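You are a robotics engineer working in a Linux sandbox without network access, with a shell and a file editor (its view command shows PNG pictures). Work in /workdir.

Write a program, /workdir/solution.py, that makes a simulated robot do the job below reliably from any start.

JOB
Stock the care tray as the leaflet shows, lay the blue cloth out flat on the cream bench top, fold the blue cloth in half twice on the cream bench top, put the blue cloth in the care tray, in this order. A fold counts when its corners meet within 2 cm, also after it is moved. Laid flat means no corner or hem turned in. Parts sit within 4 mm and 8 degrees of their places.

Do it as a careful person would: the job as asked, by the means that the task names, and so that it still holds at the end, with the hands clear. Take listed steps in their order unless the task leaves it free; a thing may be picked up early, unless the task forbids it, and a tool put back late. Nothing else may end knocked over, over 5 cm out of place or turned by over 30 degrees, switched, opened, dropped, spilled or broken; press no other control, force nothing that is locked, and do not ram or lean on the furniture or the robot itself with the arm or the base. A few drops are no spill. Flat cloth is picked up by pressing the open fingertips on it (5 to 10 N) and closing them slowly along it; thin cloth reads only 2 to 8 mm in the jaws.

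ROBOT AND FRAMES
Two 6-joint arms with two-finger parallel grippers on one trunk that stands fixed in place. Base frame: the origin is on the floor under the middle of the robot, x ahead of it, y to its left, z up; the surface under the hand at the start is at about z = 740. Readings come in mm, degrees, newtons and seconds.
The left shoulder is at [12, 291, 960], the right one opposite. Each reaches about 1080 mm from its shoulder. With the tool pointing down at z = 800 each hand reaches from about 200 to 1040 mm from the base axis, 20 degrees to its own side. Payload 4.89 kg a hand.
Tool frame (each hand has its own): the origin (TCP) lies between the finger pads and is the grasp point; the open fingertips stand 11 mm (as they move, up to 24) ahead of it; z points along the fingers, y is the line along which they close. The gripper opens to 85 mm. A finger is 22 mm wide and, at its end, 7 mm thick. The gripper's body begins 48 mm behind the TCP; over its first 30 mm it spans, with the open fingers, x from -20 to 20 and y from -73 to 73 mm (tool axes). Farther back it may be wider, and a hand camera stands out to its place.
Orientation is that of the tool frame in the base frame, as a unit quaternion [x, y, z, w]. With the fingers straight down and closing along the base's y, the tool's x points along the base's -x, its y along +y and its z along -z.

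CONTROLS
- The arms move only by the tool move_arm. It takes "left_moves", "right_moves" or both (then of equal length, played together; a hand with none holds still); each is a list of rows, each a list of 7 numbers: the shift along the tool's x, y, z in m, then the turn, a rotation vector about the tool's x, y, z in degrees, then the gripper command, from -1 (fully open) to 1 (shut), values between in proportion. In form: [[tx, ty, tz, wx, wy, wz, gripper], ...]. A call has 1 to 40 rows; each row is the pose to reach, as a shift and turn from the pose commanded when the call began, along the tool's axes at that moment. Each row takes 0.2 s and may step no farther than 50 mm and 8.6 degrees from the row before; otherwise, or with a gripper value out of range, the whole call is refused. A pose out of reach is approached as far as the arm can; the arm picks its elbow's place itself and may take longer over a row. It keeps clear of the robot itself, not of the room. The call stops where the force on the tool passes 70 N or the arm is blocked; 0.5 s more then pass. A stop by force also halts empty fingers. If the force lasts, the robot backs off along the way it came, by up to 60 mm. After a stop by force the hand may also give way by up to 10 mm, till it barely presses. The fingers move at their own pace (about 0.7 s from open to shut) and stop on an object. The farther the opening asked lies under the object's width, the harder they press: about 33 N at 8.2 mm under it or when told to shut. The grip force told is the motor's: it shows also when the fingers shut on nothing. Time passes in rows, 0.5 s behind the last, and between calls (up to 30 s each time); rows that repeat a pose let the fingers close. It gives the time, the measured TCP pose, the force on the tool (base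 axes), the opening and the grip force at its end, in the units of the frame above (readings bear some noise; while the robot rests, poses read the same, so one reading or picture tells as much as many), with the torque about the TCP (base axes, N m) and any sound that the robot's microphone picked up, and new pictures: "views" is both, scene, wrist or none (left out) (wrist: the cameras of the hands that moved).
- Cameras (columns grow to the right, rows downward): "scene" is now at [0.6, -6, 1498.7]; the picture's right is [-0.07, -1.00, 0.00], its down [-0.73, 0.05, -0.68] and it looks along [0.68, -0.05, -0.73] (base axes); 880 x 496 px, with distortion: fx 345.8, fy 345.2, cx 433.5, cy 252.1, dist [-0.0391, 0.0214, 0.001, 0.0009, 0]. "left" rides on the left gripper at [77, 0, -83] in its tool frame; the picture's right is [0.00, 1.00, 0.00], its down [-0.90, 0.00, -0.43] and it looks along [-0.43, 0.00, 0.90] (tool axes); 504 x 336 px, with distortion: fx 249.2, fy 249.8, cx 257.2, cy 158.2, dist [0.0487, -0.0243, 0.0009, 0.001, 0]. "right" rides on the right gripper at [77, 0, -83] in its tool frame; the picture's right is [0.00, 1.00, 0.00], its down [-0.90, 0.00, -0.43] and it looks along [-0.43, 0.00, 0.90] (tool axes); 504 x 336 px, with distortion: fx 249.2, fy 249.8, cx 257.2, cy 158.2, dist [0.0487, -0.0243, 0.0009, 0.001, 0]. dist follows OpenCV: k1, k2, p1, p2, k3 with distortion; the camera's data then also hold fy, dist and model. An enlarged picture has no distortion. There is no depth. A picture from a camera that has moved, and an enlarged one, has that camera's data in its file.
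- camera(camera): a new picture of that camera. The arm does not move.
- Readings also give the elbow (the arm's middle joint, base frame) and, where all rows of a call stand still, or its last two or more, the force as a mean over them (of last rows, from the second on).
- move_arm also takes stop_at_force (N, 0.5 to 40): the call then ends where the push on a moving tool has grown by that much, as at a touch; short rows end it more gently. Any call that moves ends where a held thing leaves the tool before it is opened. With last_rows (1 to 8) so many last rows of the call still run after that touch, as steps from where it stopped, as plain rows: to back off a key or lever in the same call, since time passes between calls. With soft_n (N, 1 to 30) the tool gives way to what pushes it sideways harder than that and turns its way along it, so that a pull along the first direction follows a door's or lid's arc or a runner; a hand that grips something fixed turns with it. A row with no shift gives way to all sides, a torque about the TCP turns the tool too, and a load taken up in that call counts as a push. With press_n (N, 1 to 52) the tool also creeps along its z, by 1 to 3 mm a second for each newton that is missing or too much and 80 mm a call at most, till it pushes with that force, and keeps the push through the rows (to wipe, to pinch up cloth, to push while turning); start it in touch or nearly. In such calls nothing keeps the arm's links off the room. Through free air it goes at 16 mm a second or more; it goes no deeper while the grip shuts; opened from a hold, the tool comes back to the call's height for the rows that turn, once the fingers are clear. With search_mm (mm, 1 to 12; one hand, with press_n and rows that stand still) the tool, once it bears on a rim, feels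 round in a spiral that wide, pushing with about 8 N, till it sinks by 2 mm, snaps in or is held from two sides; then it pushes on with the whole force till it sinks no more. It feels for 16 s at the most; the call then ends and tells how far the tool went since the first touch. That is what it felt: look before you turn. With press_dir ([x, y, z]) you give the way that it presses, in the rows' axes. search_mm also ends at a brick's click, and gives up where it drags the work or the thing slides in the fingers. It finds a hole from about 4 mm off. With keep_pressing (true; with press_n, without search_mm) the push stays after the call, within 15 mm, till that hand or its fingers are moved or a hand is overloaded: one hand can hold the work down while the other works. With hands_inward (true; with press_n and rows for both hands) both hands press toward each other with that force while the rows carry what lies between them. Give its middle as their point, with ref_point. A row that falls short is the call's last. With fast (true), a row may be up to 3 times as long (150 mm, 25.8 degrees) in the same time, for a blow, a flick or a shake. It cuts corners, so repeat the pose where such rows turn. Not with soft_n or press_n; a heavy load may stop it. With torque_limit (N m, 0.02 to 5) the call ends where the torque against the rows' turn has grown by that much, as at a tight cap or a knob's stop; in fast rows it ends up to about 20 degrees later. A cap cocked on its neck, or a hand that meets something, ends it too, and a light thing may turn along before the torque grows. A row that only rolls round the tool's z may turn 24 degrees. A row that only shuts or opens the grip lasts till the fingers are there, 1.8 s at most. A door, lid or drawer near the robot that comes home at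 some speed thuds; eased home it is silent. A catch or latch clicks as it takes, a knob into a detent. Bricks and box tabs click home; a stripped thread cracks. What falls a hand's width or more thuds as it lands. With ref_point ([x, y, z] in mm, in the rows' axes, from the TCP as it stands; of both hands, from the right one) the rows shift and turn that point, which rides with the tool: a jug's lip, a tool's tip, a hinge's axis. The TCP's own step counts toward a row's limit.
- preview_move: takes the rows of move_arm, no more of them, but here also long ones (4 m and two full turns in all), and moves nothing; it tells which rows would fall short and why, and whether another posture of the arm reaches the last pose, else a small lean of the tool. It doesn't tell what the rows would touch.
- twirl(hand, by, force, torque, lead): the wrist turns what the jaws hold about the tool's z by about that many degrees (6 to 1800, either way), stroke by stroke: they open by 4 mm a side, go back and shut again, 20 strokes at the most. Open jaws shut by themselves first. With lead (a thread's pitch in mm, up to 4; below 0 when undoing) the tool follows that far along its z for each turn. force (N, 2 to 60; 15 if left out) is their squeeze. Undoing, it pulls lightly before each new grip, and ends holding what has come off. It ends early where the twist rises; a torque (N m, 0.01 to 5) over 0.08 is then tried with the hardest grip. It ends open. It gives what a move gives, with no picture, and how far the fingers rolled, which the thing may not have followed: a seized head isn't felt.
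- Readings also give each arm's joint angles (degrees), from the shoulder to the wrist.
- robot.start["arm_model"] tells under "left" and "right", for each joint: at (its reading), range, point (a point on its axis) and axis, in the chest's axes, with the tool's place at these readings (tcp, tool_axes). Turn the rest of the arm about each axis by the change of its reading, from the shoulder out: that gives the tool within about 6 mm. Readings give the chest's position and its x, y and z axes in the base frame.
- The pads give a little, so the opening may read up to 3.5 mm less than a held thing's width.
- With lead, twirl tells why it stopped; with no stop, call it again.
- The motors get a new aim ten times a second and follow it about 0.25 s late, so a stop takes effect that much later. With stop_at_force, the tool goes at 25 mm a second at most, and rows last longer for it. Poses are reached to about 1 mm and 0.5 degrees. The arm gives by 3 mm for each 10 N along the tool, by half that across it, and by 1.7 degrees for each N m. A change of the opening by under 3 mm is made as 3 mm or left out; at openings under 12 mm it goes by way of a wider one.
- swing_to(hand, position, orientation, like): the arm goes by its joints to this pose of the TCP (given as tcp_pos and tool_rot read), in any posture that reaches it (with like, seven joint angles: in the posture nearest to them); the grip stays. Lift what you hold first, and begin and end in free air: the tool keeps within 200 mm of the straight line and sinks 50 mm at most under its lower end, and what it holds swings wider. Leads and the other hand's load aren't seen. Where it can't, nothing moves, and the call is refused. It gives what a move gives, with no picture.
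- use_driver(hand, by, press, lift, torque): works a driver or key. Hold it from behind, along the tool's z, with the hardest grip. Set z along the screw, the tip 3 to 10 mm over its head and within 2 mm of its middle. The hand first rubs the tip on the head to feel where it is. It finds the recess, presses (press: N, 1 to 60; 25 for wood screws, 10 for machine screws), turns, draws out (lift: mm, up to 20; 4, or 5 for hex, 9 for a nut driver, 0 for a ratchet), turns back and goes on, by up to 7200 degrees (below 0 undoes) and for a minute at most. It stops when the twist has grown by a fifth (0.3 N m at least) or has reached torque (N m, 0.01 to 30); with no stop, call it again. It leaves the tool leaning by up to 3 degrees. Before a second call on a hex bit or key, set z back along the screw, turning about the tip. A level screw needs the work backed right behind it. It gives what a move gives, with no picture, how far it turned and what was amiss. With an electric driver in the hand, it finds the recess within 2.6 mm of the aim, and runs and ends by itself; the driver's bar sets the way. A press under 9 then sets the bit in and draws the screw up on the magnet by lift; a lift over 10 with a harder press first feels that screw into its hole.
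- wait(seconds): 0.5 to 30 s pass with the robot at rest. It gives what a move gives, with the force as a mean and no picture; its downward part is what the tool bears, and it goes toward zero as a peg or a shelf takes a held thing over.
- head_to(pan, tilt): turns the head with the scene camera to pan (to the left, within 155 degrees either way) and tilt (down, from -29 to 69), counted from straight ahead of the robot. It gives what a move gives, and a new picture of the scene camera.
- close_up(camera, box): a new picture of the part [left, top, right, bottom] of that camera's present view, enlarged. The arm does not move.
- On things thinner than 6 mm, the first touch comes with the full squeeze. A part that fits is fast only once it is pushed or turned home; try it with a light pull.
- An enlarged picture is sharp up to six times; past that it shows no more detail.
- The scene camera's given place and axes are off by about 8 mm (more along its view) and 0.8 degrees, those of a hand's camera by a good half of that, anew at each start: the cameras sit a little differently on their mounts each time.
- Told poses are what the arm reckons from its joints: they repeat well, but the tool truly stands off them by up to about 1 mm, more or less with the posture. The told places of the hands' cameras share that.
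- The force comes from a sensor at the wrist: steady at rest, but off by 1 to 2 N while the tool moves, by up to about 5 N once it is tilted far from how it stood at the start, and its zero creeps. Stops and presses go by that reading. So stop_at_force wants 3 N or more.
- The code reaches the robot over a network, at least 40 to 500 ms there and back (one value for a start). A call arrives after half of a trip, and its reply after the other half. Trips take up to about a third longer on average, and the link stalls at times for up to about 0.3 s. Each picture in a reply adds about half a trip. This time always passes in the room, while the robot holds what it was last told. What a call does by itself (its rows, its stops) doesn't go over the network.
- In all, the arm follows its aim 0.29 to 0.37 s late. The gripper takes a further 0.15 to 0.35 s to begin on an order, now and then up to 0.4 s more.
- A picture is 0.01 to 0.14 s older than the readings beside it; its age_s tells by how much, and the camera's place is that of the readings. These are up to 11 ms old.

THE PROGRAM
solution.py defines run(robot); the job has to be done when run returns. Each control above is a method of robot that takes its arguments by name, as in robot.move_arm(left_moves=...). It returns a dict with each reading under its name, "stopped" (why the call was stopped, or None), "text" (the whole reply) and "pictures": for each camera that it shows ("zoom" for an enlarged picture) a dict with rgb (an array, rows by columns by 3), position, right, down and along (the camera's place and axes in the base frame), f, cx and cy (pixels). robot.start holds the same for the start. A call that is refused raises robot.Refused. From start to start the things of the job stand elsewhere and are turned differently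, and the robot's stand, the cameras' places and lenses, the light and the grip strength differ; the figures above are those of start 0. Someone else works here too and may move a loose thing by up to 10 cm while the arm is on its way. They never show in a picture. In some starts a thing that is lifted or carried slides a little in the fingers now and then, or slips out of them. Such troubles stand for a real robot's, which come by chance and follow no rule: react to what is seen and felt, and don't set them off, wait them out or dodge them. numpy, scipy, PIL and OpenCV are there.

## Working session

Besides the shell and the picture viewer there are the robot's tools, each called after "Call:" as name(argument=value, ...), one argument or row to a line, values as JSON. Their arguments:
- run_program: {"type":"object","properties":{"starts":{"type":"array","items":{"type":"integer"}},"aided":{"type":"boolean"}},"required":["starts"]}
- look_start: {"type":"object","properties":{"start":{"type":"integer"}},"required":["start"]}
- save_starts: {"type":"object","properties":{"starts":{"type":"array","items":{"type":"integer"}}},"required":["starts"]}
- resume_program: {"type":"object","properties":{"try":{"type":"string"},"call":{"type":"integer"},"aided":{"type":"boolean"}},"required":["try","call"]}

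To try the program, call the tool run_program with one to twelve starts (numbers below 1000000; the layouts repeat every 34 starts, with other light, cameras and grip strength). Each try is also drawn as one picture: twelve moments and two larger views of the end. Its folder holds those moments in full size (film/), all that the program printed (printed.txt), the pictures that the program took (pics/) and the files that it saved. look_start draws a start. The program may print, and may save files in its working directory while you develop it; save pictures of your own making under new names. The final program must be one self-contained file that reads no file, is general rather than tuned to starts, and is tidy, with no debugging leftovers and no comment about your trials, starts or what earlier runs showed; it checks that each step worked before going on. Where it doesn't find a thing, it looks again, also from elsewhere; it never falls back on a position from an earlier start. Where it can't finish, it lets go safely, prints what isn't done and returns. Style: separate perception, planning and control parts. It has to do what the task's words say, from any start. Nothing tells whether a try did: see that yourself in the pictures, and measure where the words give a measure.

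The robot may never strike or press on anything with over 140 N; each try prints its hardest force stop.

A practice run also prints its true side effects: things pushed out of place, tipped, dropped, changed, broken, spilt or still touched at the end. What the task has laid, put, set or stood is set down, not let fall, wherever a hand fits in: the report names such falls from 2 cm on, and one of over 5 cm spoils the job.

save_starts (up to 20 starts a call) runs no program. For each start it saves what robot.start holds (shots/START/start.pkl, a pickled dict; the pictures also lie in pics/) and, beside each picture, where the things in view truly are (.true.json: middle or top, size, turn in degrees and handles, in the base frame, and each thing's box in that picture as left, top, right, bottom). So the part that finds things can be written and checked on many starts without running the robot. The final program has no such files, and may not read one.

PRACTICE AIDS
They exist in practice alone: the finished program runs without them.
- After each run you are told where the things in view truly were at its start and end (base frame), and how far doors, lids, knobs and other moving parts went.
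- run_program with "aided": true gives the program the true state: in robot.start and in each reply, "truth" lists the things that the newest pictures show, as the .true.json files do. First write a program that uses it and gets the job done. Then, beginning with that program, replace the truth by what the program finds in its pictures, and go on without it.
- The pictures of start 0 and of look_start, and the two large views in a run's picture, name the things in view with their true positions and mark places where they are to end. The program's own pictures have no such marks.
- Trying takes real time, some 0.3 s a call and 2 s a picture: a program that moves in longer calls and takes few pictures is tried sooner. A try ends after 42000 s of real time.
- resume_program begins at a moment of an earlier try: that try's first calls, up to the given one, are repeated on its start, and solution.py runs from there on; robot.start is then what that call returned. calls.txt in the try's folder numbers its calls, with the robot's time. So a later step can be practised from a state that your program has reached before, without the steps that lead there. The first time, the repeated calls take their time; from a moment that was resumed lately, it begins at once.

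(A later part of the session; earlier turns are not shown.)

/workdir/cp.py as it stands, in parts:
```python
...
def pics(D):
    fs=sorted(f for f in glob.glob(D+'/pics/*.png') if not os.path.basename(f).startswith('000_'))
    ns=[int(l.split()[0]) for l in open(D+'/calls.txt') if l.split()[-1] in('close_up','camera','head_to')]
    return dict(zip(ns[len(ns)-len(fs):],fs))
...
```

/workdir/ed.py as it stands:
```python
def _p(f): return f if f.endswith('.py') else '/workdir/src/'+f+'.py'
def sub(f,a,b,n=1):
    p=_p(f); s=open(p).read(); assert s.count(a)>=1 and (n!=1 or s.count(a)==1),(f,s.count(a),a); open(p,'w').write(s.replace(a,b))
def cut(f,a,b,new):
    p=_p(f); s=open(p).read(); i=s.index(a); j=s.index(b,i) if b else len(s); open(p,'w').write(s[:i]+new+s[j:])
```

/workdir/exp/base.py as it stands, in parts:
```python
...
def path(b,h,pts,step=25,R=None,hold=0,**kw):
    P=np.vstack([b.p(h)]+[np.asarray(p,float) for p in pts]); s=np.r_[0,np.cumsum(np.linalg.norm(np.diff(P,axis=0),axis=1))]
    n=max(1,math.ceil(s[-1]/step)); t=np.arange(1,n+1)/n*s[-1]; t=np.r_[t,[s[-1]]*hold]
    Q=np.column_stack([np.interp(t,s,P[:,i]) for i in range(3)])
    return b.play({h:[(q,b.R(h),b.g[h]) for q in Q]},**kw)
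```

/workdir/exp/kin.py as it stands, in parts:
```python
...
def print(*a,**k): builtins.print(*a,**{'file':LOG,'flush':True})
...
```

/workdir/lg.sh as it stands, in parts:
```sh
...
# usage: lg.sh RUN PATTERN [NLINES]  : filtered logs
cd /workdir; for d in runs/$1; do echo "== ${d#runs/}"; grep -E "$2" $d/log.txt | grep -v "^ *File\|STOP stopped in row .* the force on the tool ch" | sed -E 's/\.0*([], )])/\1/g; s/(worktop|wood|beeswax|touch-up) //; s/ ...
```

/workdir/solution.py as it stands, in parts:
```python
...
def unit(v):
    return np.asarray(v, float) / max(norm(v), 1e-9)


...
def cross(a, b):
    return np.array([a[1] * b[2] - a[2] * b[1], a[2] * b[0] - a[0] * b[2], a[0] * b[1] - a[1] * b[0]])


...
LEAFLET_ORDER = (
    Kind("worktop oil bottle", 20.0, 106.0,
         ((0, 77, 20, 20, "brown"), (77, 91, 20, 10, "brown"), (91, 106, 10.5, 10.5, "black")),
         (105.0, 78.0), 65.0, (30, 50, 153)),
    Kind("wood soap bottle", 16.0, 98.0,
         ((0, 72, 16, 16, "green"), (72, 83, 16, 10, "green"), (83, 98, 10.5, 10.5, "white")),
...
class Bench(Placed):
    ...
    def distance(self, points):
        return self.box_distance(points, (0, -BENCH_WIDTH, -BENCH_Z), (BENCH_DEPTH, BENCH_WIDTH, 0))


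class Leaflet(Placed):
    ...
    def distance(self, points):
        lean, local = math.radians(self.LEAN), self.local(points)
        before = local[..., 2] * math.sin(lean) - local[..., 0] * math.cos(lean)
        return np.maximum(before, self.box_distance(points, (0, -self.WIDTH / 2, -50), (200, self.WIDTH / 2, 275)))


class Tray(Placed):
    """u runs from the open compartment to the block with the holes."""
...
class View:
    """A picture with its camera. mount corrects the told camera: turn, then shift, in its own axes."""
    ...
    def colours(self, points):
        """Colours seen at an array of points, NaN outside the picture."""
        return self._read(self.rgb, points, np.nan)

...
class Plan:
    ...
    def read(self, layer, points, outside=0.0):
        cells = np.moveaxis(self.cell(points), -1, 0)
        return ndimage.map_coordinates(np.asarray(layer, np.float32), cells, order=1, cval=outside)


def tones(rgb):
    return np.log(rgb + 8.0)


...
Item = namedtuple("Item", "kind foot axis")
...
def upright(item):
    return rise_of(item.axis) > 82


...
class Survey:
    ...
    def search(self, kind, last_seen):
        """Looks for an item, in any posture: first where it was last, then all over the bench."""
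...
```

```bash
cd /workdir && ls runs | tail -8; for s in 11; do echo == $s; cat runs/066_start$s/log.txt | sed -E 's/\.0*([], )])/\1/g; s/(worktop|wood|beeswax|touch-up) //; s/^ +//' | grep -n "DROP stick" ; cat runs/066_start$s/log.txt | sed -E 's/\.0*([], )])/\1/g; s/(worktop|wood|beeswax|touch-up) //; s/^ +//' | awk '/DROP stick/{f=1} f' | head -24 | cut -c1-170; done
```

```text
064_start25
065_start25
066_start10
066_start11
066_start12
066_start16
066_start28
066_start8
== 11
86:562 #348 DROP stick nearwall ([-63.9,-83.6,41] 0)
562 #348 DROP stick nearwall ([-63.9,-83.6,41] 0)
568 #352 search stick 0.55 ([579.1,-21.8,746] [0,0,1])
574 #359 examine 3 0.33 0.88 ([582.2,-21.7,781.5] 34.6 89.9) ([0.2,0.3,0.5] 0)
574 #359 examine 3 0.20 0.61 ([596,-14.7,756.5] -46.9 -0.03) ([14,7.3,-24.5] 0)
574 #359 examine 3 0.52 0.78 ([589,-24.3,782.9] 158.1 76.4) ([7,-2.3,1.9] 0)
583 #362 measure stick 0.94 ([582.2,-21.5,746.4] [0,0,1]) [0.3,0.5,0.4]
583 #362 label None 178.0
587 #365 measure stick 0.88 ([582.3,-21.6,746.4] [0,0,1]) [0.3,0.4,0.4]
596 #369 grip 20.8 43.8
599 #374  held 15 true ([0.6,0.6,1] 0 -92)
608 #379 search stick 0.47 ([579,-25.2,746] [0,0,1])
615 #386 examine 3 0.30 0.91 ([582.3,-21.5,781.6] 70 89.9) ([-0.7,-0.5,0.6] 0)
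615 #386 examine 3 0.50 0.76 ([588.8,-23.6,783.2] 162.1 77.1) ([5.8,-2.6,2.2] 0)
624 #389 measure stick 0.94 ([582.6,-21.6,746.6] [0,0,1]) [-0.4,-0.6,0.6]
624 #389 label None 181.0
628 #392 measure stick 0.90 ([583.1,-21.9,746.6] [0,0,1]) [0.1,-0.9,0.6]
637 #396 grip 20.4 44.1
640 #401  held 16 true ([1.3,0.7,0.4] 0 -89)
649 #406 search stick 0.47 ([579.6,-25.4,746] [0,0,1])
656 #413 examine 3 0.30 0.93 ([582.2,-21.6,781.4] 73.7 89.9) ([0.2,-0.6,0.4] 0)
656 #413 examine 3 0.21 0 None None
656 #413 examine 3 0.53 0.74 ([589.1,-23.7,782.8] 162.1 76.7) ([7.1,-2.7,1.8] 0)
666 #416 measure stick 0.93 ([582.1,-21.1,746.4] [0,0,1]) [0.1,-0.1,0.4]
666 #416 label None 181.0
```

```bash
cd /workdir && for s in 12; do cat runs/066_start$s/log.txt | sed -E 's/\.0*([], )])/\1/g; s/(worktop|wood|beeswax|touch-up) //; s/^ +//' | awk '/DROP stick/{f=1} f' | grep -v examine | head -50 | cut -c1-170; done
```

```text
539 #362 DROP stick onwall ([-47.8,56.8,17] 90)
544 #366 search stick 0.76 ([760.9,-172.7,746] [0,0,1])
550 #373 righting (right [786,-174.9,771.9] [0,-0,-1] 34 [890.1,-361.2,766] [-0,0,-1])
560 #376 measure stick 0.97 ([744.9,-166.4,756.2] [1,-0.2,0]) [-0.8,-0.4,-0.7]
567 #380 grip 20.7 31.7
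576 #388  held 8 true ([-1.1,0.2,-1.3] 90 46)
580 #389    STOP stopped in row 8 (right hand): the force on the tool changed by as much as was asked; the commanded pose now lies on the row's line, as far along as t
587 #393 search stick 0.87 ([896.8,-383.5,740] [0,0,1])
594 #400 righting (right [899.7,-370.9,766.1] [-0,0,-1] 34 [915.8,-335.5,766] [-0,0,-1])
604 #403 measure stick 0.96 ([870.4,-340.4,750.7] [0.7,-0.7,-0]) [-0.4,0.3,-0.3]
612 #407 grip 20.5 31.5
621 #415  held 8 true ([0.4,0.1,-0] 90 -132)
625 #416    STOP stopped in row 8 (right hand): the force on the tool changed by as much as was asked; the commanded pose now lies on the row's line, as far along as t
632 #420 search stick 0.71 ([898.8,-311,750.5] [0.7,-0.7,0])
638 #427 righting (right [928.9,-342.1,765.7] [0,-0,-1] 34 [893.8,-308,766] [-0,-0,-1])
647 #430 measure stick 1 ([899,-313.2,749.9] [0.7,-0.7,0]) [-0,-0.7,-1]
655 #434 grip 20.7 32.1
664 #442  held 7 true ([-0.8,0.3,-0.6] 90 -134)
668 #443    STOP stopped in row 8 (right hand): the force on the tool changed by as much as was asked; the commanded pose now lies on the row's line, as far along as t
675 #447 search stick 0.70 ([873.7,-285.3,750.5] [0.7,-0.7,0])
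681 #454 righting (right [905.3,-316.6,766.1] [-0,0,-1] 34 [919.3,-283.4,766] [0,-0,-1])
689 #457 measure stick 0.96 ([874.3,-288.1,750.7] [0.7,-0.7,-0]) [-0,0.1,-0.4]
696 #461 grip 20.7 25.1
705 #469  held 9 true ([-0.6,-0.2,0.6] 90 44)
709 #470    STOP stopped in row 8 (right hand): the force on the tool changed by as much as was asked; the commanded pose now lies on the row's line, as far along as t
716 #474 search stick 0.67 ([897.9,-260.1,750.5] [0.7,-0.7,0])
722 #481 righting (right [930,-291.3,766] [-0,0,-1] 34 [893.2,-308.9,766] [-0,0,-1])
730 #484 measure stick 1 ([898.3,-263.6,750.4] [0.8,-0.7,-0]) [-0.4,0.2,-0.7]
738 #488 grip 20.7 32.0
747 #496  held 7 true ([-0.8,-0.4,-0.2] 90 -134)
750 #497    STOP stopped in row 8 (right hand): the force on the tool changed by as much as was asked; the commanded pose now lies on the row's line, as far along as t
758 #501 search stick 0.72 ([898.5,-336.5,740] [0,0,1])
764 #508 righting (right [902.1,-320.3,766.3] [-0,0,-1] 34 [916,-287.1,766] [0,-0,-1])
774 #511 measure stick 0.97 ([871.5,-291.4,751.1] [0.7,-0.7,-0]) [0,-0.3,-0.1]
781 #515 grip 20.7 25.4
790 #523  held 9 true ([-0.9,0.2,0.4] 89 47)
794 #524    STOP stopped in row 8 (right hand): the force on the tool changed by as much as was asked; the commanded pose now lies on the row's line, as far along as t
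802 #528 search stick 0.69 ([891.3,-268.1,750.5] [0.7,-0.7,0])
807 #535 righting (right [923.9,-299.8,765.7] [0,-0,-1] 34 [887.9,-366.5,766] [-0,0,-1])
816 #538 measure stick 1 ([892.4,-271.8,750.1] [0.7,-0.7,0]) [0.4,-0.2,-0.8]
824 #542 grip 20.5 32.0
833 #550  held 7 true ([-1.2,-0.5,0.2] 90 42)
837 #551    STOP stopped in row 8 (right hand): the force on the tool changed by as much as was asked; the commanded pose now lies on the row's line, as far along as t
844 #555 search stick 0.91 ([896.7,-392.4,740] [0,0,1])
851 #562 righting (right [897.2,-376.6,766] [0,-0,-1] 34 [913.6,-340.9,766] [-0,-0,-1])
861 #565 measure stick 0.94 ([868.2,-345.7,750.5] [0.7,-0.7,0]) [0.1,-0.4,0.5]
868 #569 grip 20.5 24.5
877 #577  held 9 true ([0.1,-0.2,-0.3] 90 -135)
881 #578    STOP stopped in row 8 (right hand): the force on the tool changed by as much as was asked; the commanded pose now lies on the row's line, as far along as t
888 #582 search stick 0.73 ([892.9,-323.2,750.5] [0.7,-0.7,0])
```

```bash
cd /workdir && cat p.py; python3 p.py 3 480 066_start12:396,398,423,425 066_start11:371,374 ; grep -h " held" runs/05[0-9]_*/log.txt runs/06*/log.txt | wc -l; grep -n "def shades" -A32 src/d_room.py
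```

```text
import sys; sys.path.insert(0,'/workdir')
from cp import pics; from tile import tile
out=[]
for a in sys.argv[3:]:
    import glob
    r,c=a.split(':'); m=pics(glob.glob('/workdir/runs/'+r+'*')[0])
    for c in c.split(','): out.append(m[max(k for k in m if k<=int(c))])
tile(out,'/workdir/v/a.png',int(sys.argv[1]),int(sys.argv[2]))
54
32:def shades(rgb, bench):
33-    """Brightness and two colour ratios, against the bench's colour."""
34-    t = tones(rgb) - tones(bench)
35-    return np.stack([t.mean(-1), t[..., 0] - t[..., 1], t[..., 2] - t[..., 1]], -1)
36-
37-
38-def likeness(shade, colour):
39-    middle, spread = COLOURS[colour]
40-    return np.nan_to_num(np.exp(-0.5 * (((shade - middle) / spread) ** 2).sum(-1) / 1.5))
41-
42-
43-def best_placing(plan, layers, yaws, allowed=None):
44-    """Slides and turns a pattern over the plan. layers: pairs of a map and the pattern's points on it.
45-
46-    Returns the best mean of the maps under the points, with its place and yaw."""
47-    best = (-np.inf, None, None)
48-    for yaw in yaws:
49-        axes = np.array([heading(yaw)[:2], heading(yaw + 90)[:2]])
50-        total = 0
51-        for layer, pattern in layers:
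52-            cells = np.rint(np.asarray(pattern, float) @ axes / plan.step).astype(int)
53-            half = np.abs(cells).max()
54-            kernel = np.zeros((2 * half + 1,) * 2, np.float32)
55-            np.add.at(kernel, tuple((cells + half).T), 1.0 / len(cells) / len(layers))
56-            total = total + cv2.filter2D(layer.astype(np.float32), -1, kernel, borderType=cv2.BORDER_CONSTANT)
57-        if allowed is not None:
58-            total = np.where(allowed, total, -np.inf)
59-        cell = np.unravel_index(np.argmax(total), total.shape)
60-        if total[cell] > best[0]:
61-            best = (float(total[cell]), plan.place(cell), yaw)
62-    return best
63-
64-
```

View /workdir/v/a.png

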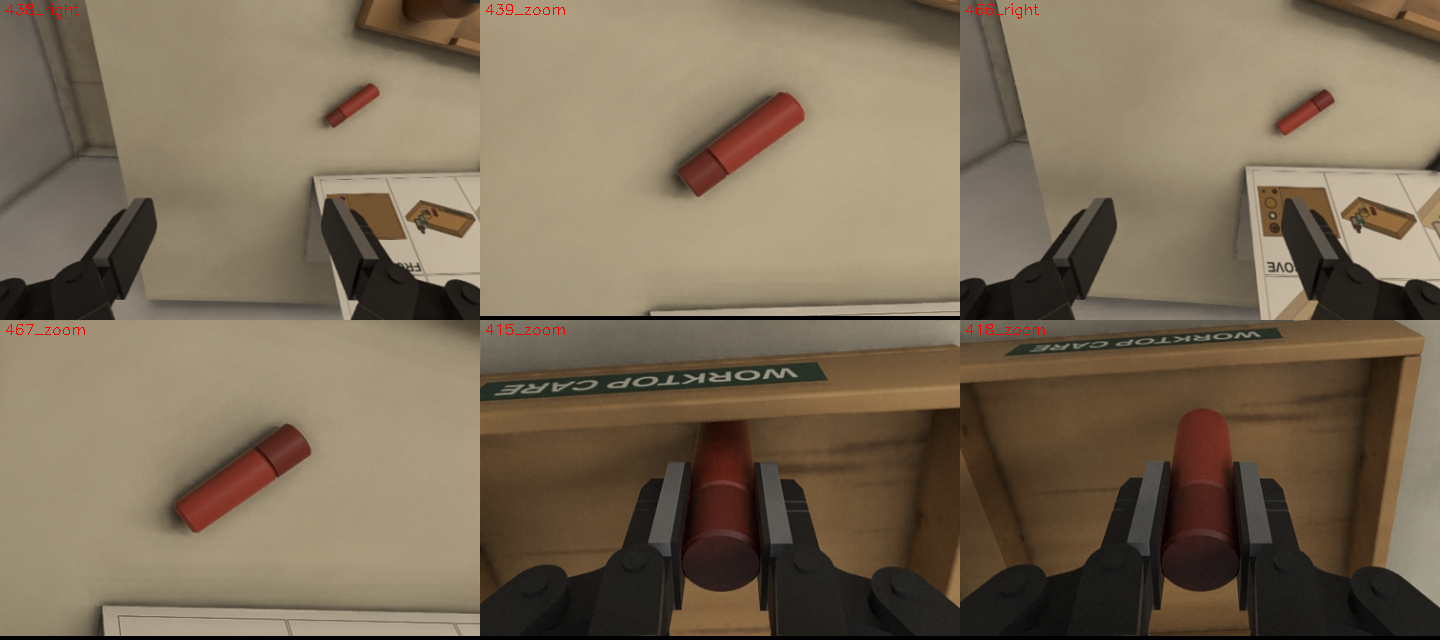

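```bash
cd /workdir && grep -H "DROP beeswax" -A12 runs/066_*/log.txt runs/06[0-3]*/log.txt | grep -E "DROP|search bees|examine" | sed -E 's/\.0*([], )])/\1/g; s/(worktop|wood|beeswax|touch-up) //; s/runs.//; s/.log.txt//' | cut -c1-150 | head -30; grep -H " held" runs/05[0-9]_*/log.txt runs/06*/log.txt | sed -E 's/runs.//; s/.log.txt//' | cut -c1-100 | grep -v "066_start1[12]"
```

```text
066_start11:  352 #220 DROP jar onwall ([-32,106.8,66] 0)
066_start11-  358 #224 search jar 0.63 ([790.3,-65.8,740] [0,0,1])
066_start11-  365 #231 examine 3 0.40 0.59 ([800.1,-62.5,766] -139.8 90) ([32.1,10.5,-40] 0)
066_start11-  365 #231 examine 3 0.47 0.57 ([778,-57.9,764] -64.6 -0.01) ([10,15.1,-42] 0)
066_start11-  365 #231 examine 3 0.57 0.59 ([773.3,-62.3,792.9] -49 -50.8) ([5.3,10.7,-13.1] 0)
066_start11-  381 #236 search jar 0.77 ([804.8,-80.2,764] [1,-0.3,0])
066_start11-  389 #243 examine 3 0.43 0.61 ([857.4,-90.9,766.1] -123 90) ([23.4,-1.9,2.1] 90)
066_start11-  389 #243 examine 3 0.67 0.75 ([834,-89.3,764.1] -6.30 -0.08) ([0,-0.3,0.1] 90)
066_start11-  389 #243 examine 3 0.71 0.65 ([834,-88.9,764] -4.02 -6.88) ([-0,0.1,0] 90)
066_start12:  424 #276 DROP jar blockedge ([-6.5,-4.9,30] 90)
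066_start12-  429 #280 search jar 0.65 ([717.5,-230.8,770] [0,1,0])
066_start12-  435 #287 examine 3 0.34 0.56 ([731.3,-197.5,772] 164.2 90) ([19.3,5.5,2] 90)
066_start12-  435 #287 examine 3 0.56 0.89 ([712.1,-203.5,770.3] 81.1 -0.19) ([0.1,-0.5,0.3] 90)
066_start12-  435 #287 examine 3 0.62 0.63 ([715.4,-204.1,770.7] 89.9 -3.17) ([3.4,-1.1,0.7] 90)
066_start12-  471 #307 search jar 0.79 ([705.5,-483.5,740] [0,0,1])
066_start12-  477 #314 examine 3 0.71 0.89 ([705.8,-480.1,766.1] 23.6 89.9) ([-0.2,-0.1,0.1] 0)
066_start12-  477 #314 examine 3 0.67 0.56 ([712.2,-479.7,764.1] -103.9 -0.05) ([6.2,0.3,-1.9] 0)
066_start12-  477 #314 examine 3 0.77 0.61 ([704.2,-478.6,790.2] -48.8 -58.5) ([-1.8,1.4,24.2] 0)
066_start16:  379 #290 DROP jar nearwall ([7.9,-40.3,30] 90)
066_start16-  384 #294 search jar 0.62 ([618.9,-143.9,770] [1,0.3,0])
066_start16-  390 #301 examine 3 0.36 0.61 ([683.4,-139.9,772] -18.5 90) ([36.4,-3.9,2] 90)
066_start16-  390 #301 examine 3 0.57 0.81 ([647.9,-136.3,770] -3.38 -0.20) ([0.9,-0.3,0] 90)
066_start16-  390 #301 examine 3 0.60 0.78 ([647.2,-136.3,771.3] -3.29 -1.61) ([0.2,-0.3,1.3] 90)
066_start16-  420 #321 search jar 0.78 ([617.8,-381.3,740] [0,0,1])
066_start16-  426 #328 examine 3 0.76 0.85 ([622.1,-385.1,766] -153 90) ([0.1,-0.1,0] 0)
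066_start16-  426 #328 examine 3 0.71 0.60 ([629.8,-389.7,764] -58.2 -0.04) ([7.8,-4.7,-2] 0)
066_start16-  426 #328 examine 3 0.80 0.69 ([609.2,-385.5,795.2] 0.83 -42.3) ([-12.8,-0.5,29.2] 0)
066_start28:  311 #251 DROP jar onwall ([-6.1,48.2,30] 90)
066_start28-  316 #255 search jar 0.60 ([767.6,-132.8,746] [0,0,1])
066_start28-  321 #262 examine 3 0.40 0.54 ([764.5,-133.3,772] 50.9 90) ([10.5,-2.3,2] 90)
055_start10:  476 #29 PIC 29 held [507.,284.,741.] [507.,285.,790.]
056_start17:  132 #97  held 4.00 true ([0.,0.,4.1] 0 -98.0)
056_start19:  171 #127  held 7.00 true ([-0.5,0.5,6.1] 0 -92.0)
056_start21:   97 #70  held 4.00 true ([1.,0.3,5.3] 0 -87.0)
056_start21:  136 #97  held 3.00 true ([-0.5,-0.4,3.2] 0 -86.0)
056_start21:  167 #122    STOP stopped in row 6 (right hand): the held thing left the tool; the comm
056_start23:  106 #92    STOP stopped in row 4 (right hand): the held thing left the tool; the comma
059_start17:  100 #70  held 4.00 true ([0.6,-0.,4.1] 0 -93.0)
059_start17:  370 #241    STOP stopped in row 4 (right hand): the held thing left the tool; the comm
059_start19:  171 #127  held 4.00 true ([-0.9,0.1,3.7] 0 -93.0)
059_start19:  203 #154  held -3.00 true ([-1.1,0.7,0.2] 1 48.0)
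059_start20:  213 #181    STOP stopped in row 4 (right hand): the held thing left the tool; the comm
059_start25:   95 #80    STOP stopped in row 14 (right hand): the held thing left the tool; the comm
059_start25:  186 #166    STOP stopped in row 10 (right hand): the held thing left the tool; the com
059_start25:  269 #243    STOP stopped in row 13 (left hand): the held thing left the tool; the comm
059_start25:  294 #263    STOP stopped in row 7 (right hand): the held thing left the tool; the comm
059_start27:   86 #73  held 4.00 true ([1.5,-0.2,3.3] 0 90.0)
059_start27:  115 #98    STOP stopped in row 15 (right hand): the held thing left the tool; the comm
066_start16:  154 #125  held -7.00 true ([-4.3,0.1,11.6] 4 -142.0)
066_start16:  509 #405  held 31.0 true ([-0.1,0.2,1.2] 0 -100.0)
066_start16:  541 #432  held 32.0 true ([-0.,0.1,0.] 0 -101.0)
066_start16:  570 #459  held 28.0 true ([-0.6,0.5,0.] 0 -102.0)
066_start16:  601 #486  held 31.0 true ([-0.3,0.1,1.1] 0 -101.0)
066_start16:  632 #513  held 30.0 true ([0.2,0.2,0.1] 0 -101.0)
066_start16:  662 #540  held 31.0 true ([-0.1,0.5,0.3] 0 -101.0)
066_start28:  388 #313  held 3.00 true ([-0.4,-0.1,0.2] 1 -97.0)
066_start28:  568 #451  held 4.00 true ([-23.7,-0.4,22.1] 54 36.0)
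066_start8:  262 #190  held 4.00 true ([-0.2,1.4,0.8] 1 155.0)
```

```bash
cd /workdir && cat exp/t_label.py | head -30; cat cp.py; sed -n 1,30p src/d_room.py; ls runs/066_start12/ | head -20; ls runs/066_start12/pics | head
```

```text
import glob,json,pickle,re,sys
exec(open('solution.py').read().replace('open("log.txt"','open("/dev/null"'))
def zoom(run,call,mounts):
    z=sorted(glob.glob(run+'/pics/*zoom.png')); n=[l.split()[0] for l in open(run+'/calls.txt') if 'close_up' in l]
    f=z[n.index(str(call))]; k=int(f.split('/')[-1][:3])
    while True:
        k-=1; g=glob.glob(run+'/pics/%03d_*.png'%k)
        if g and 'zoom' not in g[0]: cam=g[0].split('_')[-1][:-4]; break
    d=json.load(open(f[:-4]+'.json')); d['rgb']=cv2.imread(f)[...,::-1]
    return View(d,cam,mounts[cam])
def cases(pat):
    for run in sorted(glob.glob(pat)):
        try: cal=pickle.load(open(run+'/cal.pkl','rb')); L=open(run+'/log.txt').read().split('\n')
        except Exception: continue
        if not any('leaflet' in l for l in L): continue
        ms=[]
        for l in L:
            m=re.match(r' *\d+ #(\d+) measure (.*?) ([\d.]+) \(\[(.*?)\]',l)
            if m: ms.append((int(m[1]),m[2],float(m[3]),np.array(eval(m[4]))))
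            elif 'grip' in l: ms=[]
            m=re.match(r' *\d+ #(\d+) label ([\d.]+) ([\d.]+)',l)
            if m and ms:
                kind=[k for k in LEAFLET_ORDER if k.name==ms[-1][1]][0]
                try: views=[(zoom(run,c,cal[0]),s,Item(kind,at(p,740),UP)) for c,n,s,p in ms if n==kind.name]
                except Exception as e: continue
                yield run,kind,views,cal[1],float(m[2]),float(m[3]); ms=[]
if __name__=='__main__':
  ims=[]
  for run,kind,views,refs,got,true in cases('runs/059_start2[89]'):
    if 'oil' not in kind.name: continue
#!/usr/bin/env python3
# usage: cp.py RUNDIR COLS WIDTH call call ...  -> v/a.png with the pictures of these calls
import sys,glob,os
sys.path.insert(0,'/workdir'); from tile import tile
def pics(D):
    fs=sorted(f for f in glob.glob(D+'/pics/*.png') if not os.path.basename(f).startswith('000_'))
    ns=[int(l.split()[0]) for l in open(D+'/calls.txt') if l.split()[-1] in('close_up','camera','head_to')]
    return dict(zip(ns[len(ns)-len(fs):],fs))
if __name__=='__main__':
    out=[]
    for a in sys.argv[4:]:
        D='/workdir/runs/'+sys.argv[1]
        if ':' in a: s,a=a.split(':'); D=D.split('_start')[0]+'_start'+s
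        m=pics(D); out.append(m[max(k for k in m if k<=int(a))])
    tile(out,'/workdir/v/a.png',int(sys.argv[2]),int(sys.argv[3]))


# Colours against the bench top: log brightness, log red/green, log blue/green, and their spreads.
COLOURS = {
    "bench": ((0.0, 0.0, 0.0), (0.30, 0.03, 0.04)),
    "wood": ((-0.55, 0.22, -0.29), (0.40, 0.06, 0.09)),
    "brown": ((-1.15, 0.37, -0.32), (0.26, 0.07, 0.11)),
    "black": ((-1.35, 0.01, 0.04), (0.28, 0.06, 0.08)),
    "green": ((-0.90, -0.48, -0.20), (0.30, 0.15, 0.10)),
    "white": ((-0.08, -0.015, 0.05), (0.25, 0.035, 0.035)),
    "gold": ((-0.68, 0.18, -0.62), (0.30, 0.05, 0.12)),
    "red": ((-0.98, 0.65, -0.05), (0.28, 0.11, 0.09)),
}


def bench_colour(view):
    """The colour that most of the brighter things at the bench's height have."""
    seen = view.colours(Plan((600, -400), (950, 600), BENCH_Z, 8).points).reshape(-1, 3)
    seen = seen[~np.isnan(seen[:, 0])]
    return np.median(seen[seen.sum(1) >= np.median(seen.sum(1))], 0)


def bench_colour_in(view, known):
    """The known colour of the bench, at the brightness that it has in this view."""
    shade = shades(view.rgb[::4, ::4], known).reshape(-1, 3)
    bare = shade[(abs(shade[:, 1]) < 0.04) & (abs(shade[:, 2]) < 0.05) & (abs(shade[:, 0]) < 0.5)]
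    if len(bare) < 0.08 * len(shade):
        return known
    return known * math.exp(np.percentile(bare[:, 0], 65))

calls.txt
film
film.png
log.txt
pics
printed.txt
solution.py
000_left.json
000_left.png
000_right.json
000_right.png
000_scene.json
000_scene.png
004_scene.json
004_scene.png
005_scene.json
005_scene.png
```

```bash
cd /workdir && cat > exp/t_slide.py <<'E'
import glob,json,pickle,re,sys
exec(open('solution.py').read().replace('open("log.txt"','open("/dev/null"'))
sys.path.insert(0,'/workdir'); from cp import pics
def load(f,mounts,m,call):
    k=max(c for c in m if c<=call and 'zoom' not in m[c]); cam=m[k].split('_')[-1][:-4]
    d=json.load(open(f[:-4]+'.json')); d['rgb']=cv2.imread(f)[...,::-1]
    return View(d,cam,mounts[cam])
def calof(run):
    s=run.split('_')[-1]
    for r in [run]+sorted(glob.glob('runs/*_'+s))[::-1]:
        try: return pickle.load(open(r+'/cal.pkl','rb'))
        except Exception: pass
def cases(pats):
    for run in sorted(sum((glob.glob(p) for p in pats),[])):
        try: L=open(run+'/log.txt').read().split('\n'); cal=calof(run); m=pics(run)
        except Exception: continue
        if not cal or not any(' measure ' in l for l in L) : continue
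        ms=None
        for i,l in enumerate(L):
            g=re.match(r' *\d+ #(\d+) measure (.*?) ([\d.]+) \(\[(.*?)\] \[(.*?)\]',l)
            if g: ms=g
            g=re.match(r' *\d+ #(\d+) grip ([\d.]+)',l)
            if g and ms:
                c=int(g[1]); kind=[k for k in LEAFLET_ORDER if k.name==ms[2]][0]
                if c+2 not in m or 'zoom' not in m[c+2] or abs(float(g[2])-2*kind.radius)>3: continue
                item=Item(kind,np.array(eval(ms[4])),unit(eval(ms[5])))
                if not upright(item): continue
                v0=load(m[c+2],cal[0],m,c+2)
                for c2 in (c+5,c+8):
                    if c2 not in m or 'zoom' not in m[c2]: break
                    v1=load(m[c2],cal[0],m,c2); R=v1.axes@v0.axes.T
                    it1=Item(kind,v1.eye+R@(item.foot-v0.eye),R@item.axis)
                    tr=[re.search(r'true \(\[(.*?)\]',x) for x in L[i:i+4] if '#%d  held'%c2 in x]
                    yield run,c2,v0,item,v1,it1,(eval(tr[0][1])[2] if tr and tr[0] else 0.0),Tray(*cal[2][1])
if __name__=='__main__':
    C=list(cases(['runs/056_*','runs/059_*','runs/066_*'])); print(len(C))
    def skin(view,item,extra,tray=None):
        kind, foot, axis = item
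        toward = unit(cross(cross(axis, view.eye - foot), axis))
        heights, angles = np.arange(1.0, kind.height+extra), np.radians(np.arange(-36, 37, 6))
        radii = np.interp(heights, [z for band in kind.bands for z in band[:2]], [r for band in kind.bands for r in band[2:4]])
        outward = np.outer(np.cos(angles), toward) + np.outer(np.sin(angles), cross(axis, toward))
        P=foot + heights[:, None, None] * axis + radii[:, None, None] * outward
        S=tones(view.colours(P))
        if tray:
            rays=P[:,6,None]+np.linspace(0,0.7,30)[:,None]*(view.eye-P[:,6,None])
            S[tray.distance(rays).min(1)<4]=np.nan
        return S
    def est(v1,it,S,extra,mode):
        slides, errors = np.arange(-10.0, 40.0), []
        for s in slides:
            ch=skin(v1,Item(it.kind,it.foot-s*it.axis,it.axis),extra)-S
            if mode=='grad': ch=ch[3:]-ch[:-3]; errors.append(np.nanmean(abs(ch)))
            else: errors.append(np.nanmean(abs(ch-np.nanmedian(ch))))
        e=np.array(errors); b=np.nanargmin(e)
        return slides[b], np.nanmin(e[abs(slides-slides[b])>5])/e[b]
    for extra,mask,mode in [(0,0,'abs'),(0,1,'abs'),(0,1,'grad'),(10,1,'abs'),(10,1,'grad'),(10,0,'grad'),(20,0,'grad')]:
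        bad=[];R={}
        for run,c,v0,it0,v1,it1,t,tray in C:
            s,r=est(v1,it1,skin(v0,it0,extra,mask and tray),extra,mode); R.setdefault(it0.kind.name[-5:],[]).append(r)
            if abs(s-t)>2.5: bad.append((run[5:].replace('_start',':'),c,it0.kind.name[-5:],s,t))
        print(extra,mask,mode,len(bad),{k:np.percentile(v,[5,50]).round(2).tolist() for k,v in R.items()}); print('   ',str(bad[:12]).replace('np.float64','').replace("'",''))
E
time python3 exp/t_slide.py 2>&1 | tail -30
```

```text
336
0 0 abs 21 {'ottle': [1.11, 2.77], 'x jar': [1.17, 2.69], 'stick': [1.01, 1.35], 'p pen': [1.79, 2.17]}
    [(066:11, 374, stick, (16.0), 1.0), (066:11, 401, stick, (14.0), 0.4), (066:11, 428, stick, (15.0), 0.5), (066:11, 455, stick, (16.0), 1.3), (066:11, 482, stick, (17.0), 1.1), (066:11, 509, stick, (17.0), 0.4), (066:11, 536, stick, (19.0), 1.2), (066:11, 563, stick, (16.0), 0.7), (066:11, 590, stick, (18.0), -0.1), (066:11, 617, stick, (19.0), 0.2), (066:11, 644, stick, (19.0), 0.9), (066:11, 671, stick, (19.0), 1.2)]
0 1 abs 22 {'ottle': [1.11, 2.77], 'x jar': [1.17, 2.69], 'stick': [1.03, 1.35], 'p pen': [1.79, 2.17]}
    [(066:11, 374, stick, (18.0), 1.0), (066:11, 401, stick, (19.0), 0.4), (066:11, 428, stick, (19.0), 0.5), (066:11, 455, stick, (19.0), 1.3), (066:11, 482, stick, (19.0), 1.1), (066:11, 509, stick, (19.0), 0.4), (066:11, 536, stick, (19.0), 1.2), (066:11, 563, stick, (19.0), 0.7), (066:11, 590, stick, (19.0), -0.1), (066:11, 617, stick, (20.0), 0.2), (066:11, 644, stick, (20.0), 0.9), (066:11, 671, stick, (22.0), 1.2)]
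0 1 grad 0 {'ottle': [1.41, 4.13], 'x jar': [1.37, 4.36], 'stick': [1.14, 1.48], 'p pen': [1.74, 2.35]}
    []
10 1 abs 17 {'ottle': [1.11, 2.77], 'x jar': [1.13, 2.29], 'stick': [1.1, 1.43], 'p pen': [2.27, 2.76]}
    [(056:23, 173, stick, (-3.0), 0.0), (066:11, 374, stick, (20.0), 1.0), (066:11, 401, stick, (20.0), 0.4), (066:11, 428, stick, (20.0), 0.5), (066:11, 455, stick, (20.0), 1.3), (066:11, 482, stick, (20.0), 1.1), (066:11, 509, stick, (20.0), 0.4), (066:11, 536, stick, (21.0), 1.2), (066:11, 563, stick, (20.0), 0.7), (066:11, 590, stick, (20.0), -0.1), (066:11, 617, stick, (21.0), 0.2), (066:11, 644, stick, (21.0), 0.9)]
10 1 grad 2 {'ottle': [1.39, 3.63], 'x jar': [1.44, 4.15], 'stick': [1.32, 1.56], 'p pen': [2.05, 2.7]}
    [(056:16, 70, ottle, (31.0), 0.0), (066:28, 313, x jar, (24.0), 0.2)]
10 0 grad 2 {'ottle': [1.39, 3.63], 'x jar': [1.44, 4.15], 'stick': [1.14, 1.53], 'p pen': [2.05, 2.7]}
    [(056:16, 70, ottle, (31.0), 0.0), (066:28, 313, x jar, (24.0), 0.2)]
20 0 grad 2 {'ottle': [1.39, 3.63], 'x jar': [1.58, 4.05], 'stick': [1.3, 1.56], 'p pen': [1.99, 2.75]}
    [(056:16, 70, ottle, (31.0), 0.0), (066:28, 313, x jar, (37.0), 0.2)]
real	0m22.492s
user	0m19.142s
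sys	0m1.327s
```

```bash
cd /workdir && python3 - <<'E'
from ed import *
sub('exp/t_slide.py',"e=np.array(errors); b","e=np.array(errors)*(1+0.01*abs(slides)); b")
sub('exp/t_slide.py',"[(0,0,'abs'),(0,1,'abs'),(0,1,'grad'),(10,1,'abs'),(10,1,'grad'),(10,0,'grad'),(20,0,'grad')]","[(0,0,'grad'),(6,0,'grad'),(10,0,'grad')]")
E
python3 exp/t_slide.py 2>&1 | tail -30; python3 p.py 4 400 066_start11:239,241,243 066_start12:283,285,287 066_start16:297,299
```

```text
336
0 0 grad 0 {'ottle': [1.55, 4.87], 'x jar': [1.65, 5.38], 'stick': [1.19, 1.63], 'p pen': [2.16, 2.86]}
    []
6 0 grad 0 {'ottle': [1.47, 4.5], 'x jar': [1.61, 4.76], 'stick': [1.33, 1.72], 'p pen': [2.2, 2.96]}
    []
10 0 grad 1 {'ottle': [1.47, 4.4], 'x jar': [1.59, 4.61], 'stick': [1.35, 1.78], 'p pen': [2.48, 3.26]}
    [(066:28, 313, x jar, (11.0), 0.2)]
```

View /workdir/v/a.png

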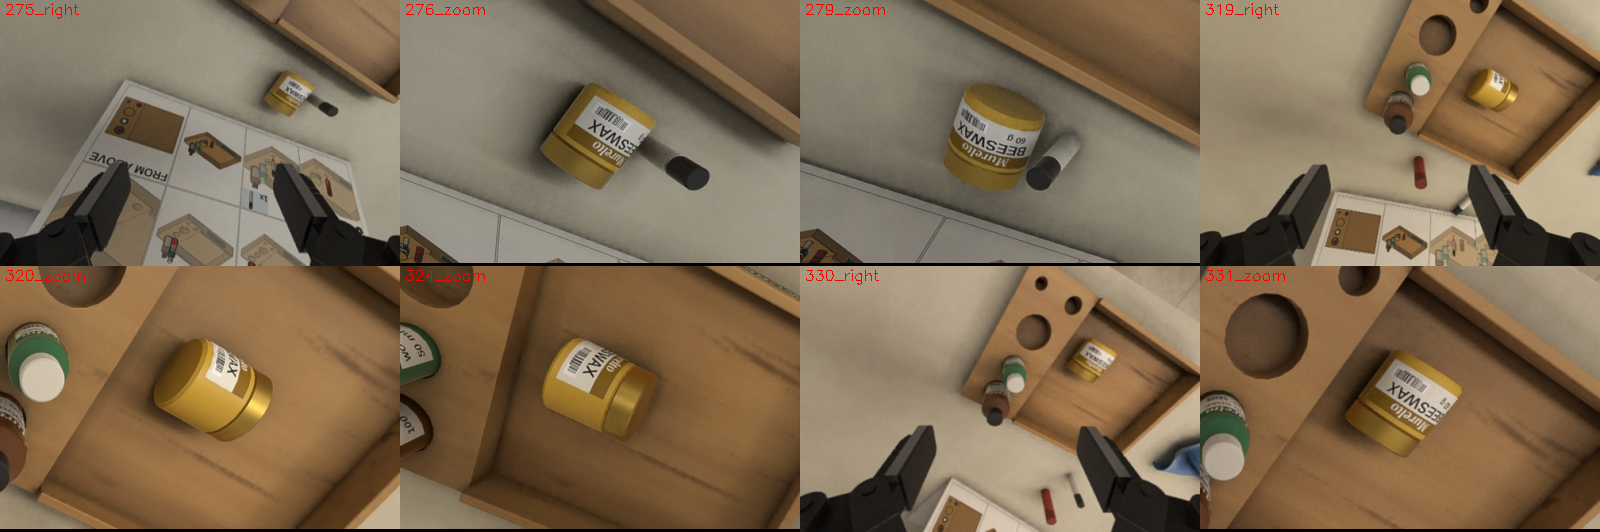

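```bash
cd /workdir && f(){ cat runs/066_start$1/log.txt | sed -E 's/\.0*([], )])/\1/g; s/(worktop|wood|beeswax|touch-up) //; s/^ +//' | grep -v "as much as was asked" | awk "/$2/{f=1} f" | head -$3 | cut -c1-160; }; f 28 "DROP jar" 32; echo; f 16 "DROP pen" 22; echo; f 10 "DROP oil" 14
```

```text
311 #251 DROP jar onwall ([-6.1,48.2,30] 90)
316 #255 search jar 0.60 ([767.6,-132.8,746] [0,0,1])
321 #262 examine 3 0.40 0.54 ([764.5,-133.3,772] 50.9 90) ([10.5,-2.3,2] 90)
321 #262 examine 3 0.45 0.76 ([754.9,-132.2,770.1] 171.8 -0.06) ([0.9,-1.2,0.1] 90)
321 #262 examine 3 0.55 0.64 ([760.6,-133.6,784.1] 166.4 -23.6) ([6.6,-2.6,14.1] 90)
321 #262 righting (right [743.9,-130.6,774.7] [0.8,-0.1,-0.6] 61 [928.5,-140,777.1] [0.3,0.5,-0.8])
333 #265 measure jar 0.82 ([779.6,-135.6,770.4] [-1,0.1,-0]) [-0.1,-0.9,0.3]
339 #269 grip 48 25.9
353 #282 search jar 0.76 ([902,-126.2,764] [1,-0.3,0])
358 #289 examine 3 0.72 0.88 ([931.3,-136.5,766] 72.2 89.9) ([1.3,-1.5,0] 0)
358 #289 examine 3 0.64 0.55 ([933.8,-135.5,764] -31.7 0.09) ([3.8,-0.5,-2] 0)
358 #289 examine 3 0.75 0.59 ([920.9,-132.2,795.5] -19.6 -47.1) ([-9.1,2.8,29.5] 0)
367 #292 measure jar 0.94 ([930.7,-136.2,740.1] [0,0,1]) [0.7,-1.2,0.1]
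369 #295 measure jar 0.94 ([931.1,-136.4,740.1] [0,0,1]) [1.1,-1.4,0.1]
372 #298 measure jar 0.82 ([931.3,-136.1,740] [0,0,1]) [1.3,-1,0]
372 #298 label 61 63.0
374 #301 measure jar 0.98 ([930.5,-136.1,740.2] [0,0,1]) [0.5,-1.1,0.2]
381 #305 grip 47.2 31.3
388 #313  held 3 true ([-0.4,-0.1,0.2] 1 -97)
388 #315 tray 0.30 [0.1,-0.3,0] 261.7 ([0.8,-0.6,-20] -98)
393 #318 down [0.4,0.1,-2.8] [-0.1,0.1,-0.9]
395 #322 seated 0.52 [-1.5,1.6,-2.4] [0,-0,1]
400 #324 search jar 0.66 ([656.4,-233.3,770] [0,0,1])
405 #331 examine 3 0.51 0.65 ([659.7,-230.2,795.8] -79.4 90) ([-0.3,-0.2,23.8] 0)
405 #331 examine 3 0.53 0.58 ([651.2,-234.1,793.9] 33.1 0.06) ([-8.8,-4.1,21.9] 0)
405 #331 examine 3 0.60 0.65 ([655,-221,803.9] -60.1 -52.1) ([-5,9,31.9] 0)
413 #334 measure jar 0.69 ([659.3,-230.2,769.9] [0,-0,1]) [-0.7,-0.2,23.9]
416 #337 measure jar 0 None None
420 #340 measure jar 0.77 ([659.7,-226.9,769.9] [0,-0,1]) [-0.3,3.1,23.9]
420 #340 label 333 174.0
425 #343 measure jar 0.65 ([676.5,-237.1,769.8] [0,0,1]) [16.5,-7.1,23.8]
429 #345 search jar 0.68 ([659.7,-230.4,770] [0,0,1])

729 #601 DROP pen blockedge ([41.4,3.2,42] 0)
739 #606 search pen 0.48 ([871.5,-234.8,747] [-1,-0.3,0])
745 #613 examine 3 0.23 0.42 ([839,-252.6,747] 175 0.03) ([151,-80.6,-35] 0)
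745 #613 examine 3 0.33 0.65 ([795.1,-250,757.5] -176.2 69.1) ([107.1,-78,-24.5] 0)
745 #613 righting None
745 #613 nudge (right 0 [802.1,-249.5,793.2] [34.9,2.3,0])
759 #615 nudge at [-0.4,0.3,0.6] [0,-0.7,0.6]
762 #616 nudge end [-0.1,0.2,0.9] [0.2,-0.6,0.1]
765 #619 search pen 0.35 ([786.9,-173.2,777] [-0.3,-1,0])
770 #626 examine 3 0.35 0.63 ([756.5,-241.2,806] 128.1 90) ([68.5,-69.2,24] 0)
770 #626 examine 3 0.37 0.64 ([761.8,-241.5,806.9] -99.5 73.9) ([73.8,-69.5,24.9] 0)
770 #626 relay None
770 #626 relay None
770 #626 relay None
770 #626 relay None
770 #626 relay None
770 #626 relay None
770 #626 relay None
770 #626 relay None
770 #626 relay None
770 #626 relay None
770 #626 relay None

83 #70 DROP oil bottle blockedge ([-20.4,21.1,26] 90)
88 #74 search oil bottle 0.43 ([662,-154.9,766] [0,1,0])
92 #81 examine 3 0.25 0.53 ([672.5,-121.2,799] -115.1 90) ([6.5,-27.2,33] 90)
92 #81 examine 3 0.46 0.85 ([665.5,-93.8,765.9] 96 0.28) ([-0.5,0.2,-0.1] 90)
92 #81 examine 3 0.56 0.85 ([665.9,-93.6,765.1] 96.4 1.61) ([-0.1,0.4,-0.9] 90)
92 #81 righting (right [663.7,-76.5,771.4] [0.1,-0.8,-0.6] 53 [866.3,1,810.5] [0.5,0.3,-0.8])
105 #84 measure oil bottle 0.75 ([672,-145.8,766.2] [-0.1,1,-0]) [-0,0.9,0.2]
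111 #88 grip 38 30.4
131 #102 search oil bottle 0.56 ([911,-1.6,760] [0.7,0.7,0])
136 #109 examine 3 0.54 0.86 ([948.8,34.9,759.9] 45.6 -0.02) ([-0.2,-0.1,-0.1] 90)
136 #109 examine 3 0.41 0.59 ([949.2,39.3,766] 18.6 -39.7) ([0.2,4.3,6] 90)
136 #109 righting None
136 #109 nudge (left 0 [946.6,37.1,806.2] [-35,-0.4,0])
152 #111 nudge at [0.6,0.5,-1.9] [-0.5,0.9,0.5]
```

```bash
cd /workdir && sed -n 88,102p runs/066_start10/calls.txt | tr '\n' ';' | tr -s ' '; python3 p.py 4 400 066_start28:322 066_start10:90,93,96 066_start10:102 066_start16:606,619 066_start16:609
```

```text
88 111.4 s move_arm;89 111.5 s camera;90 111.7 s close_up;91 112.8 s move_arm;92 112.9 s camera;93 113.1 s close_up;94 117.3 s move_arm;95 117.4 s camera;96 117.5 s close_up;97 119.7 s move_arm;98 121.0 s move_arm;99 122.5 s move_arm;100 126.4 s move_arm;101 131.0 s move_arm;102 131.1 s camera;
```

View /workdir/v/a.png

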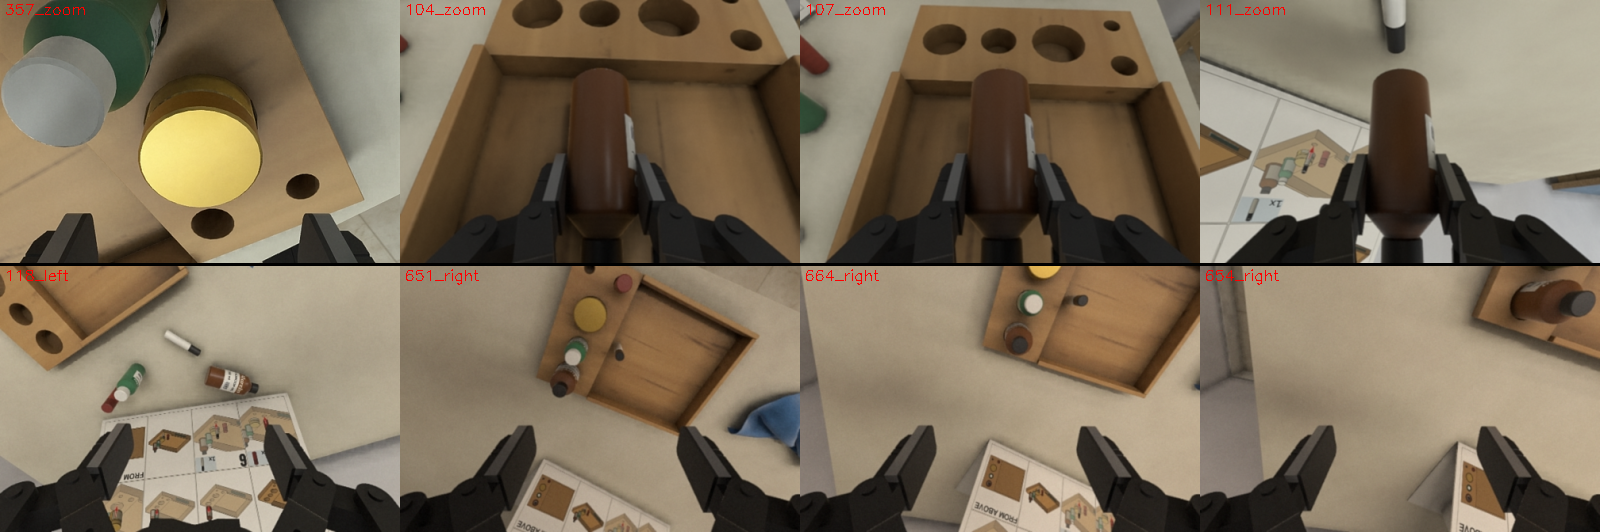

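```bash
cd /workdir && cat > exp/peek.py <<'E'
def run(robot):
    for cam in ("right","scene"):
        r=robot.camera(camera=cam)
        print([(t["name"],t["centre"],t["tilt"]) for t in r["truth"] if "centre" in t and ("oil" in t["name"])])
    print(robot.start["right_tcp_pos"],robot.start["right_ft_force"],robot.start["right_opening"])
E
cp exp/peek.py solution.py; sed -n 1,30p runs/066_start10/log.txt | grep -n "#9[0-9] " | cut -c1-200
```

```text
15:  120 #97    STOP stopped in row 7 (right hand): the force on the tool changed by as much as was asked; the commanded pose now lies on the row's line, as far along as t
```

Call:
resume_program(
  try="066_start10",
  call=97,
  aided=true,
)

```text
start 10: the program ran to its end; ended at 120 s after 2 calls; force stops 0; side effects: care oil is still touched; picture: runs/067_start10/film.png
truly, at the start (base frame, mm): care tray middle [647.0, -115.0, 760.0], turned -86.0 degrees; worktop oil bottle middle [798.0, -370.0, 793.0], turned -179.0 degrees; wood soap bottle middle [849.0, -128.0, 789.0], turned 134.0 degrees; beeswax jar middle [635.0, -391.0, 766.0], turned -161.0 degrees; touch-up stick middle [869.0, -188.0, 775.0], turned -147.0 degrees; touch-up pen middle [809.0, -35.0, 776.0], turned -96.0 degrees; blue cloth middle [681.0, 215.0, 757.0], its own corners [[636.0, 325.0, 741.0], [649.0, 232.0, 746.0], [786.0, 138.0, 741.0], [610.0, 160.0, 741.0]], 25% lying open; cream bench top top [880.0, 50.0, 740.0], turned -90.0 degrees; care tray top [644.0, -70.0, 746.0], turned -86.0 degrees
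truly, at the end (base frame, mm): care tray middle [647.0, -115.0, 760.0], turned -86.0 degrees; worktop oil bottle middle [873.0, 5.0, 807.0], turned -178.0 degrees; wood soap bottle middle [849.0, -128.0, 789.0], turned 134.0 degrees; touch-up pen middle [840.0, -17.0, 747.0], turned -59.0 degrees; blue cloth middle [681.0, 215.0, 757.0], its own corners [[636.0, 325.0, 741.0], [649.0, 232.0, 746.0], [786.0, 138.0, 741.0], [610.0, 160.0, 741.0]], 25% lying open; cream bench top top [880.0, 50.0, 740.0], turned -90.0 degrees; care tray top [644.0, -70.0, 746.0], turned -86.0 degrees; care kit leaflet middle [1067.0, -100.0, 873.0], turned -106.0 degrees
[('worktop oil bottle', [873.0, 5.0, 807.0], 1)]
[('worktop oil bottle', [873.0, 5.0, 807.0], 1)]
[866.2, 1.1, 825.2] [0.2, 1.3, -0.2] 38.0
```

```bash
cd /workdir && head -9 runs/066_start10/log.txt | cut -c1-140; python3 p.py 3 500 066_start10:51,74,83
```

```text
    8 #4 leaflet 0.78
   55 #47 leaflet 0.78
   62 #52 measure worktop oil bottle 0.81 ([797.8,-369.7,740.] [0.,0.,1.]) [-0.2,0.4,-0.]
   62 #52 label 90.0 91.0
   64 #55 measure worktop oil bottle 0.88 ([797.7,-369.9,740.1] [0.,0.,1.]) [-0.2,0.2,0.1]
   72 #59 grip 38.0 30.0
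   83 #70 DROP worktop oil bottle blockedge ([-20.4,21.1,26.] 90)
   88 #74 search worktop oil bottle 0.43 ([662.,-154.9,766.] [0.,1.,0.])
   92 #81 examine 3 0.25 0.53 ([672.5,-121.2,799.] -115.1 90.0) ([6.5,-27.2,33.] 90)
```

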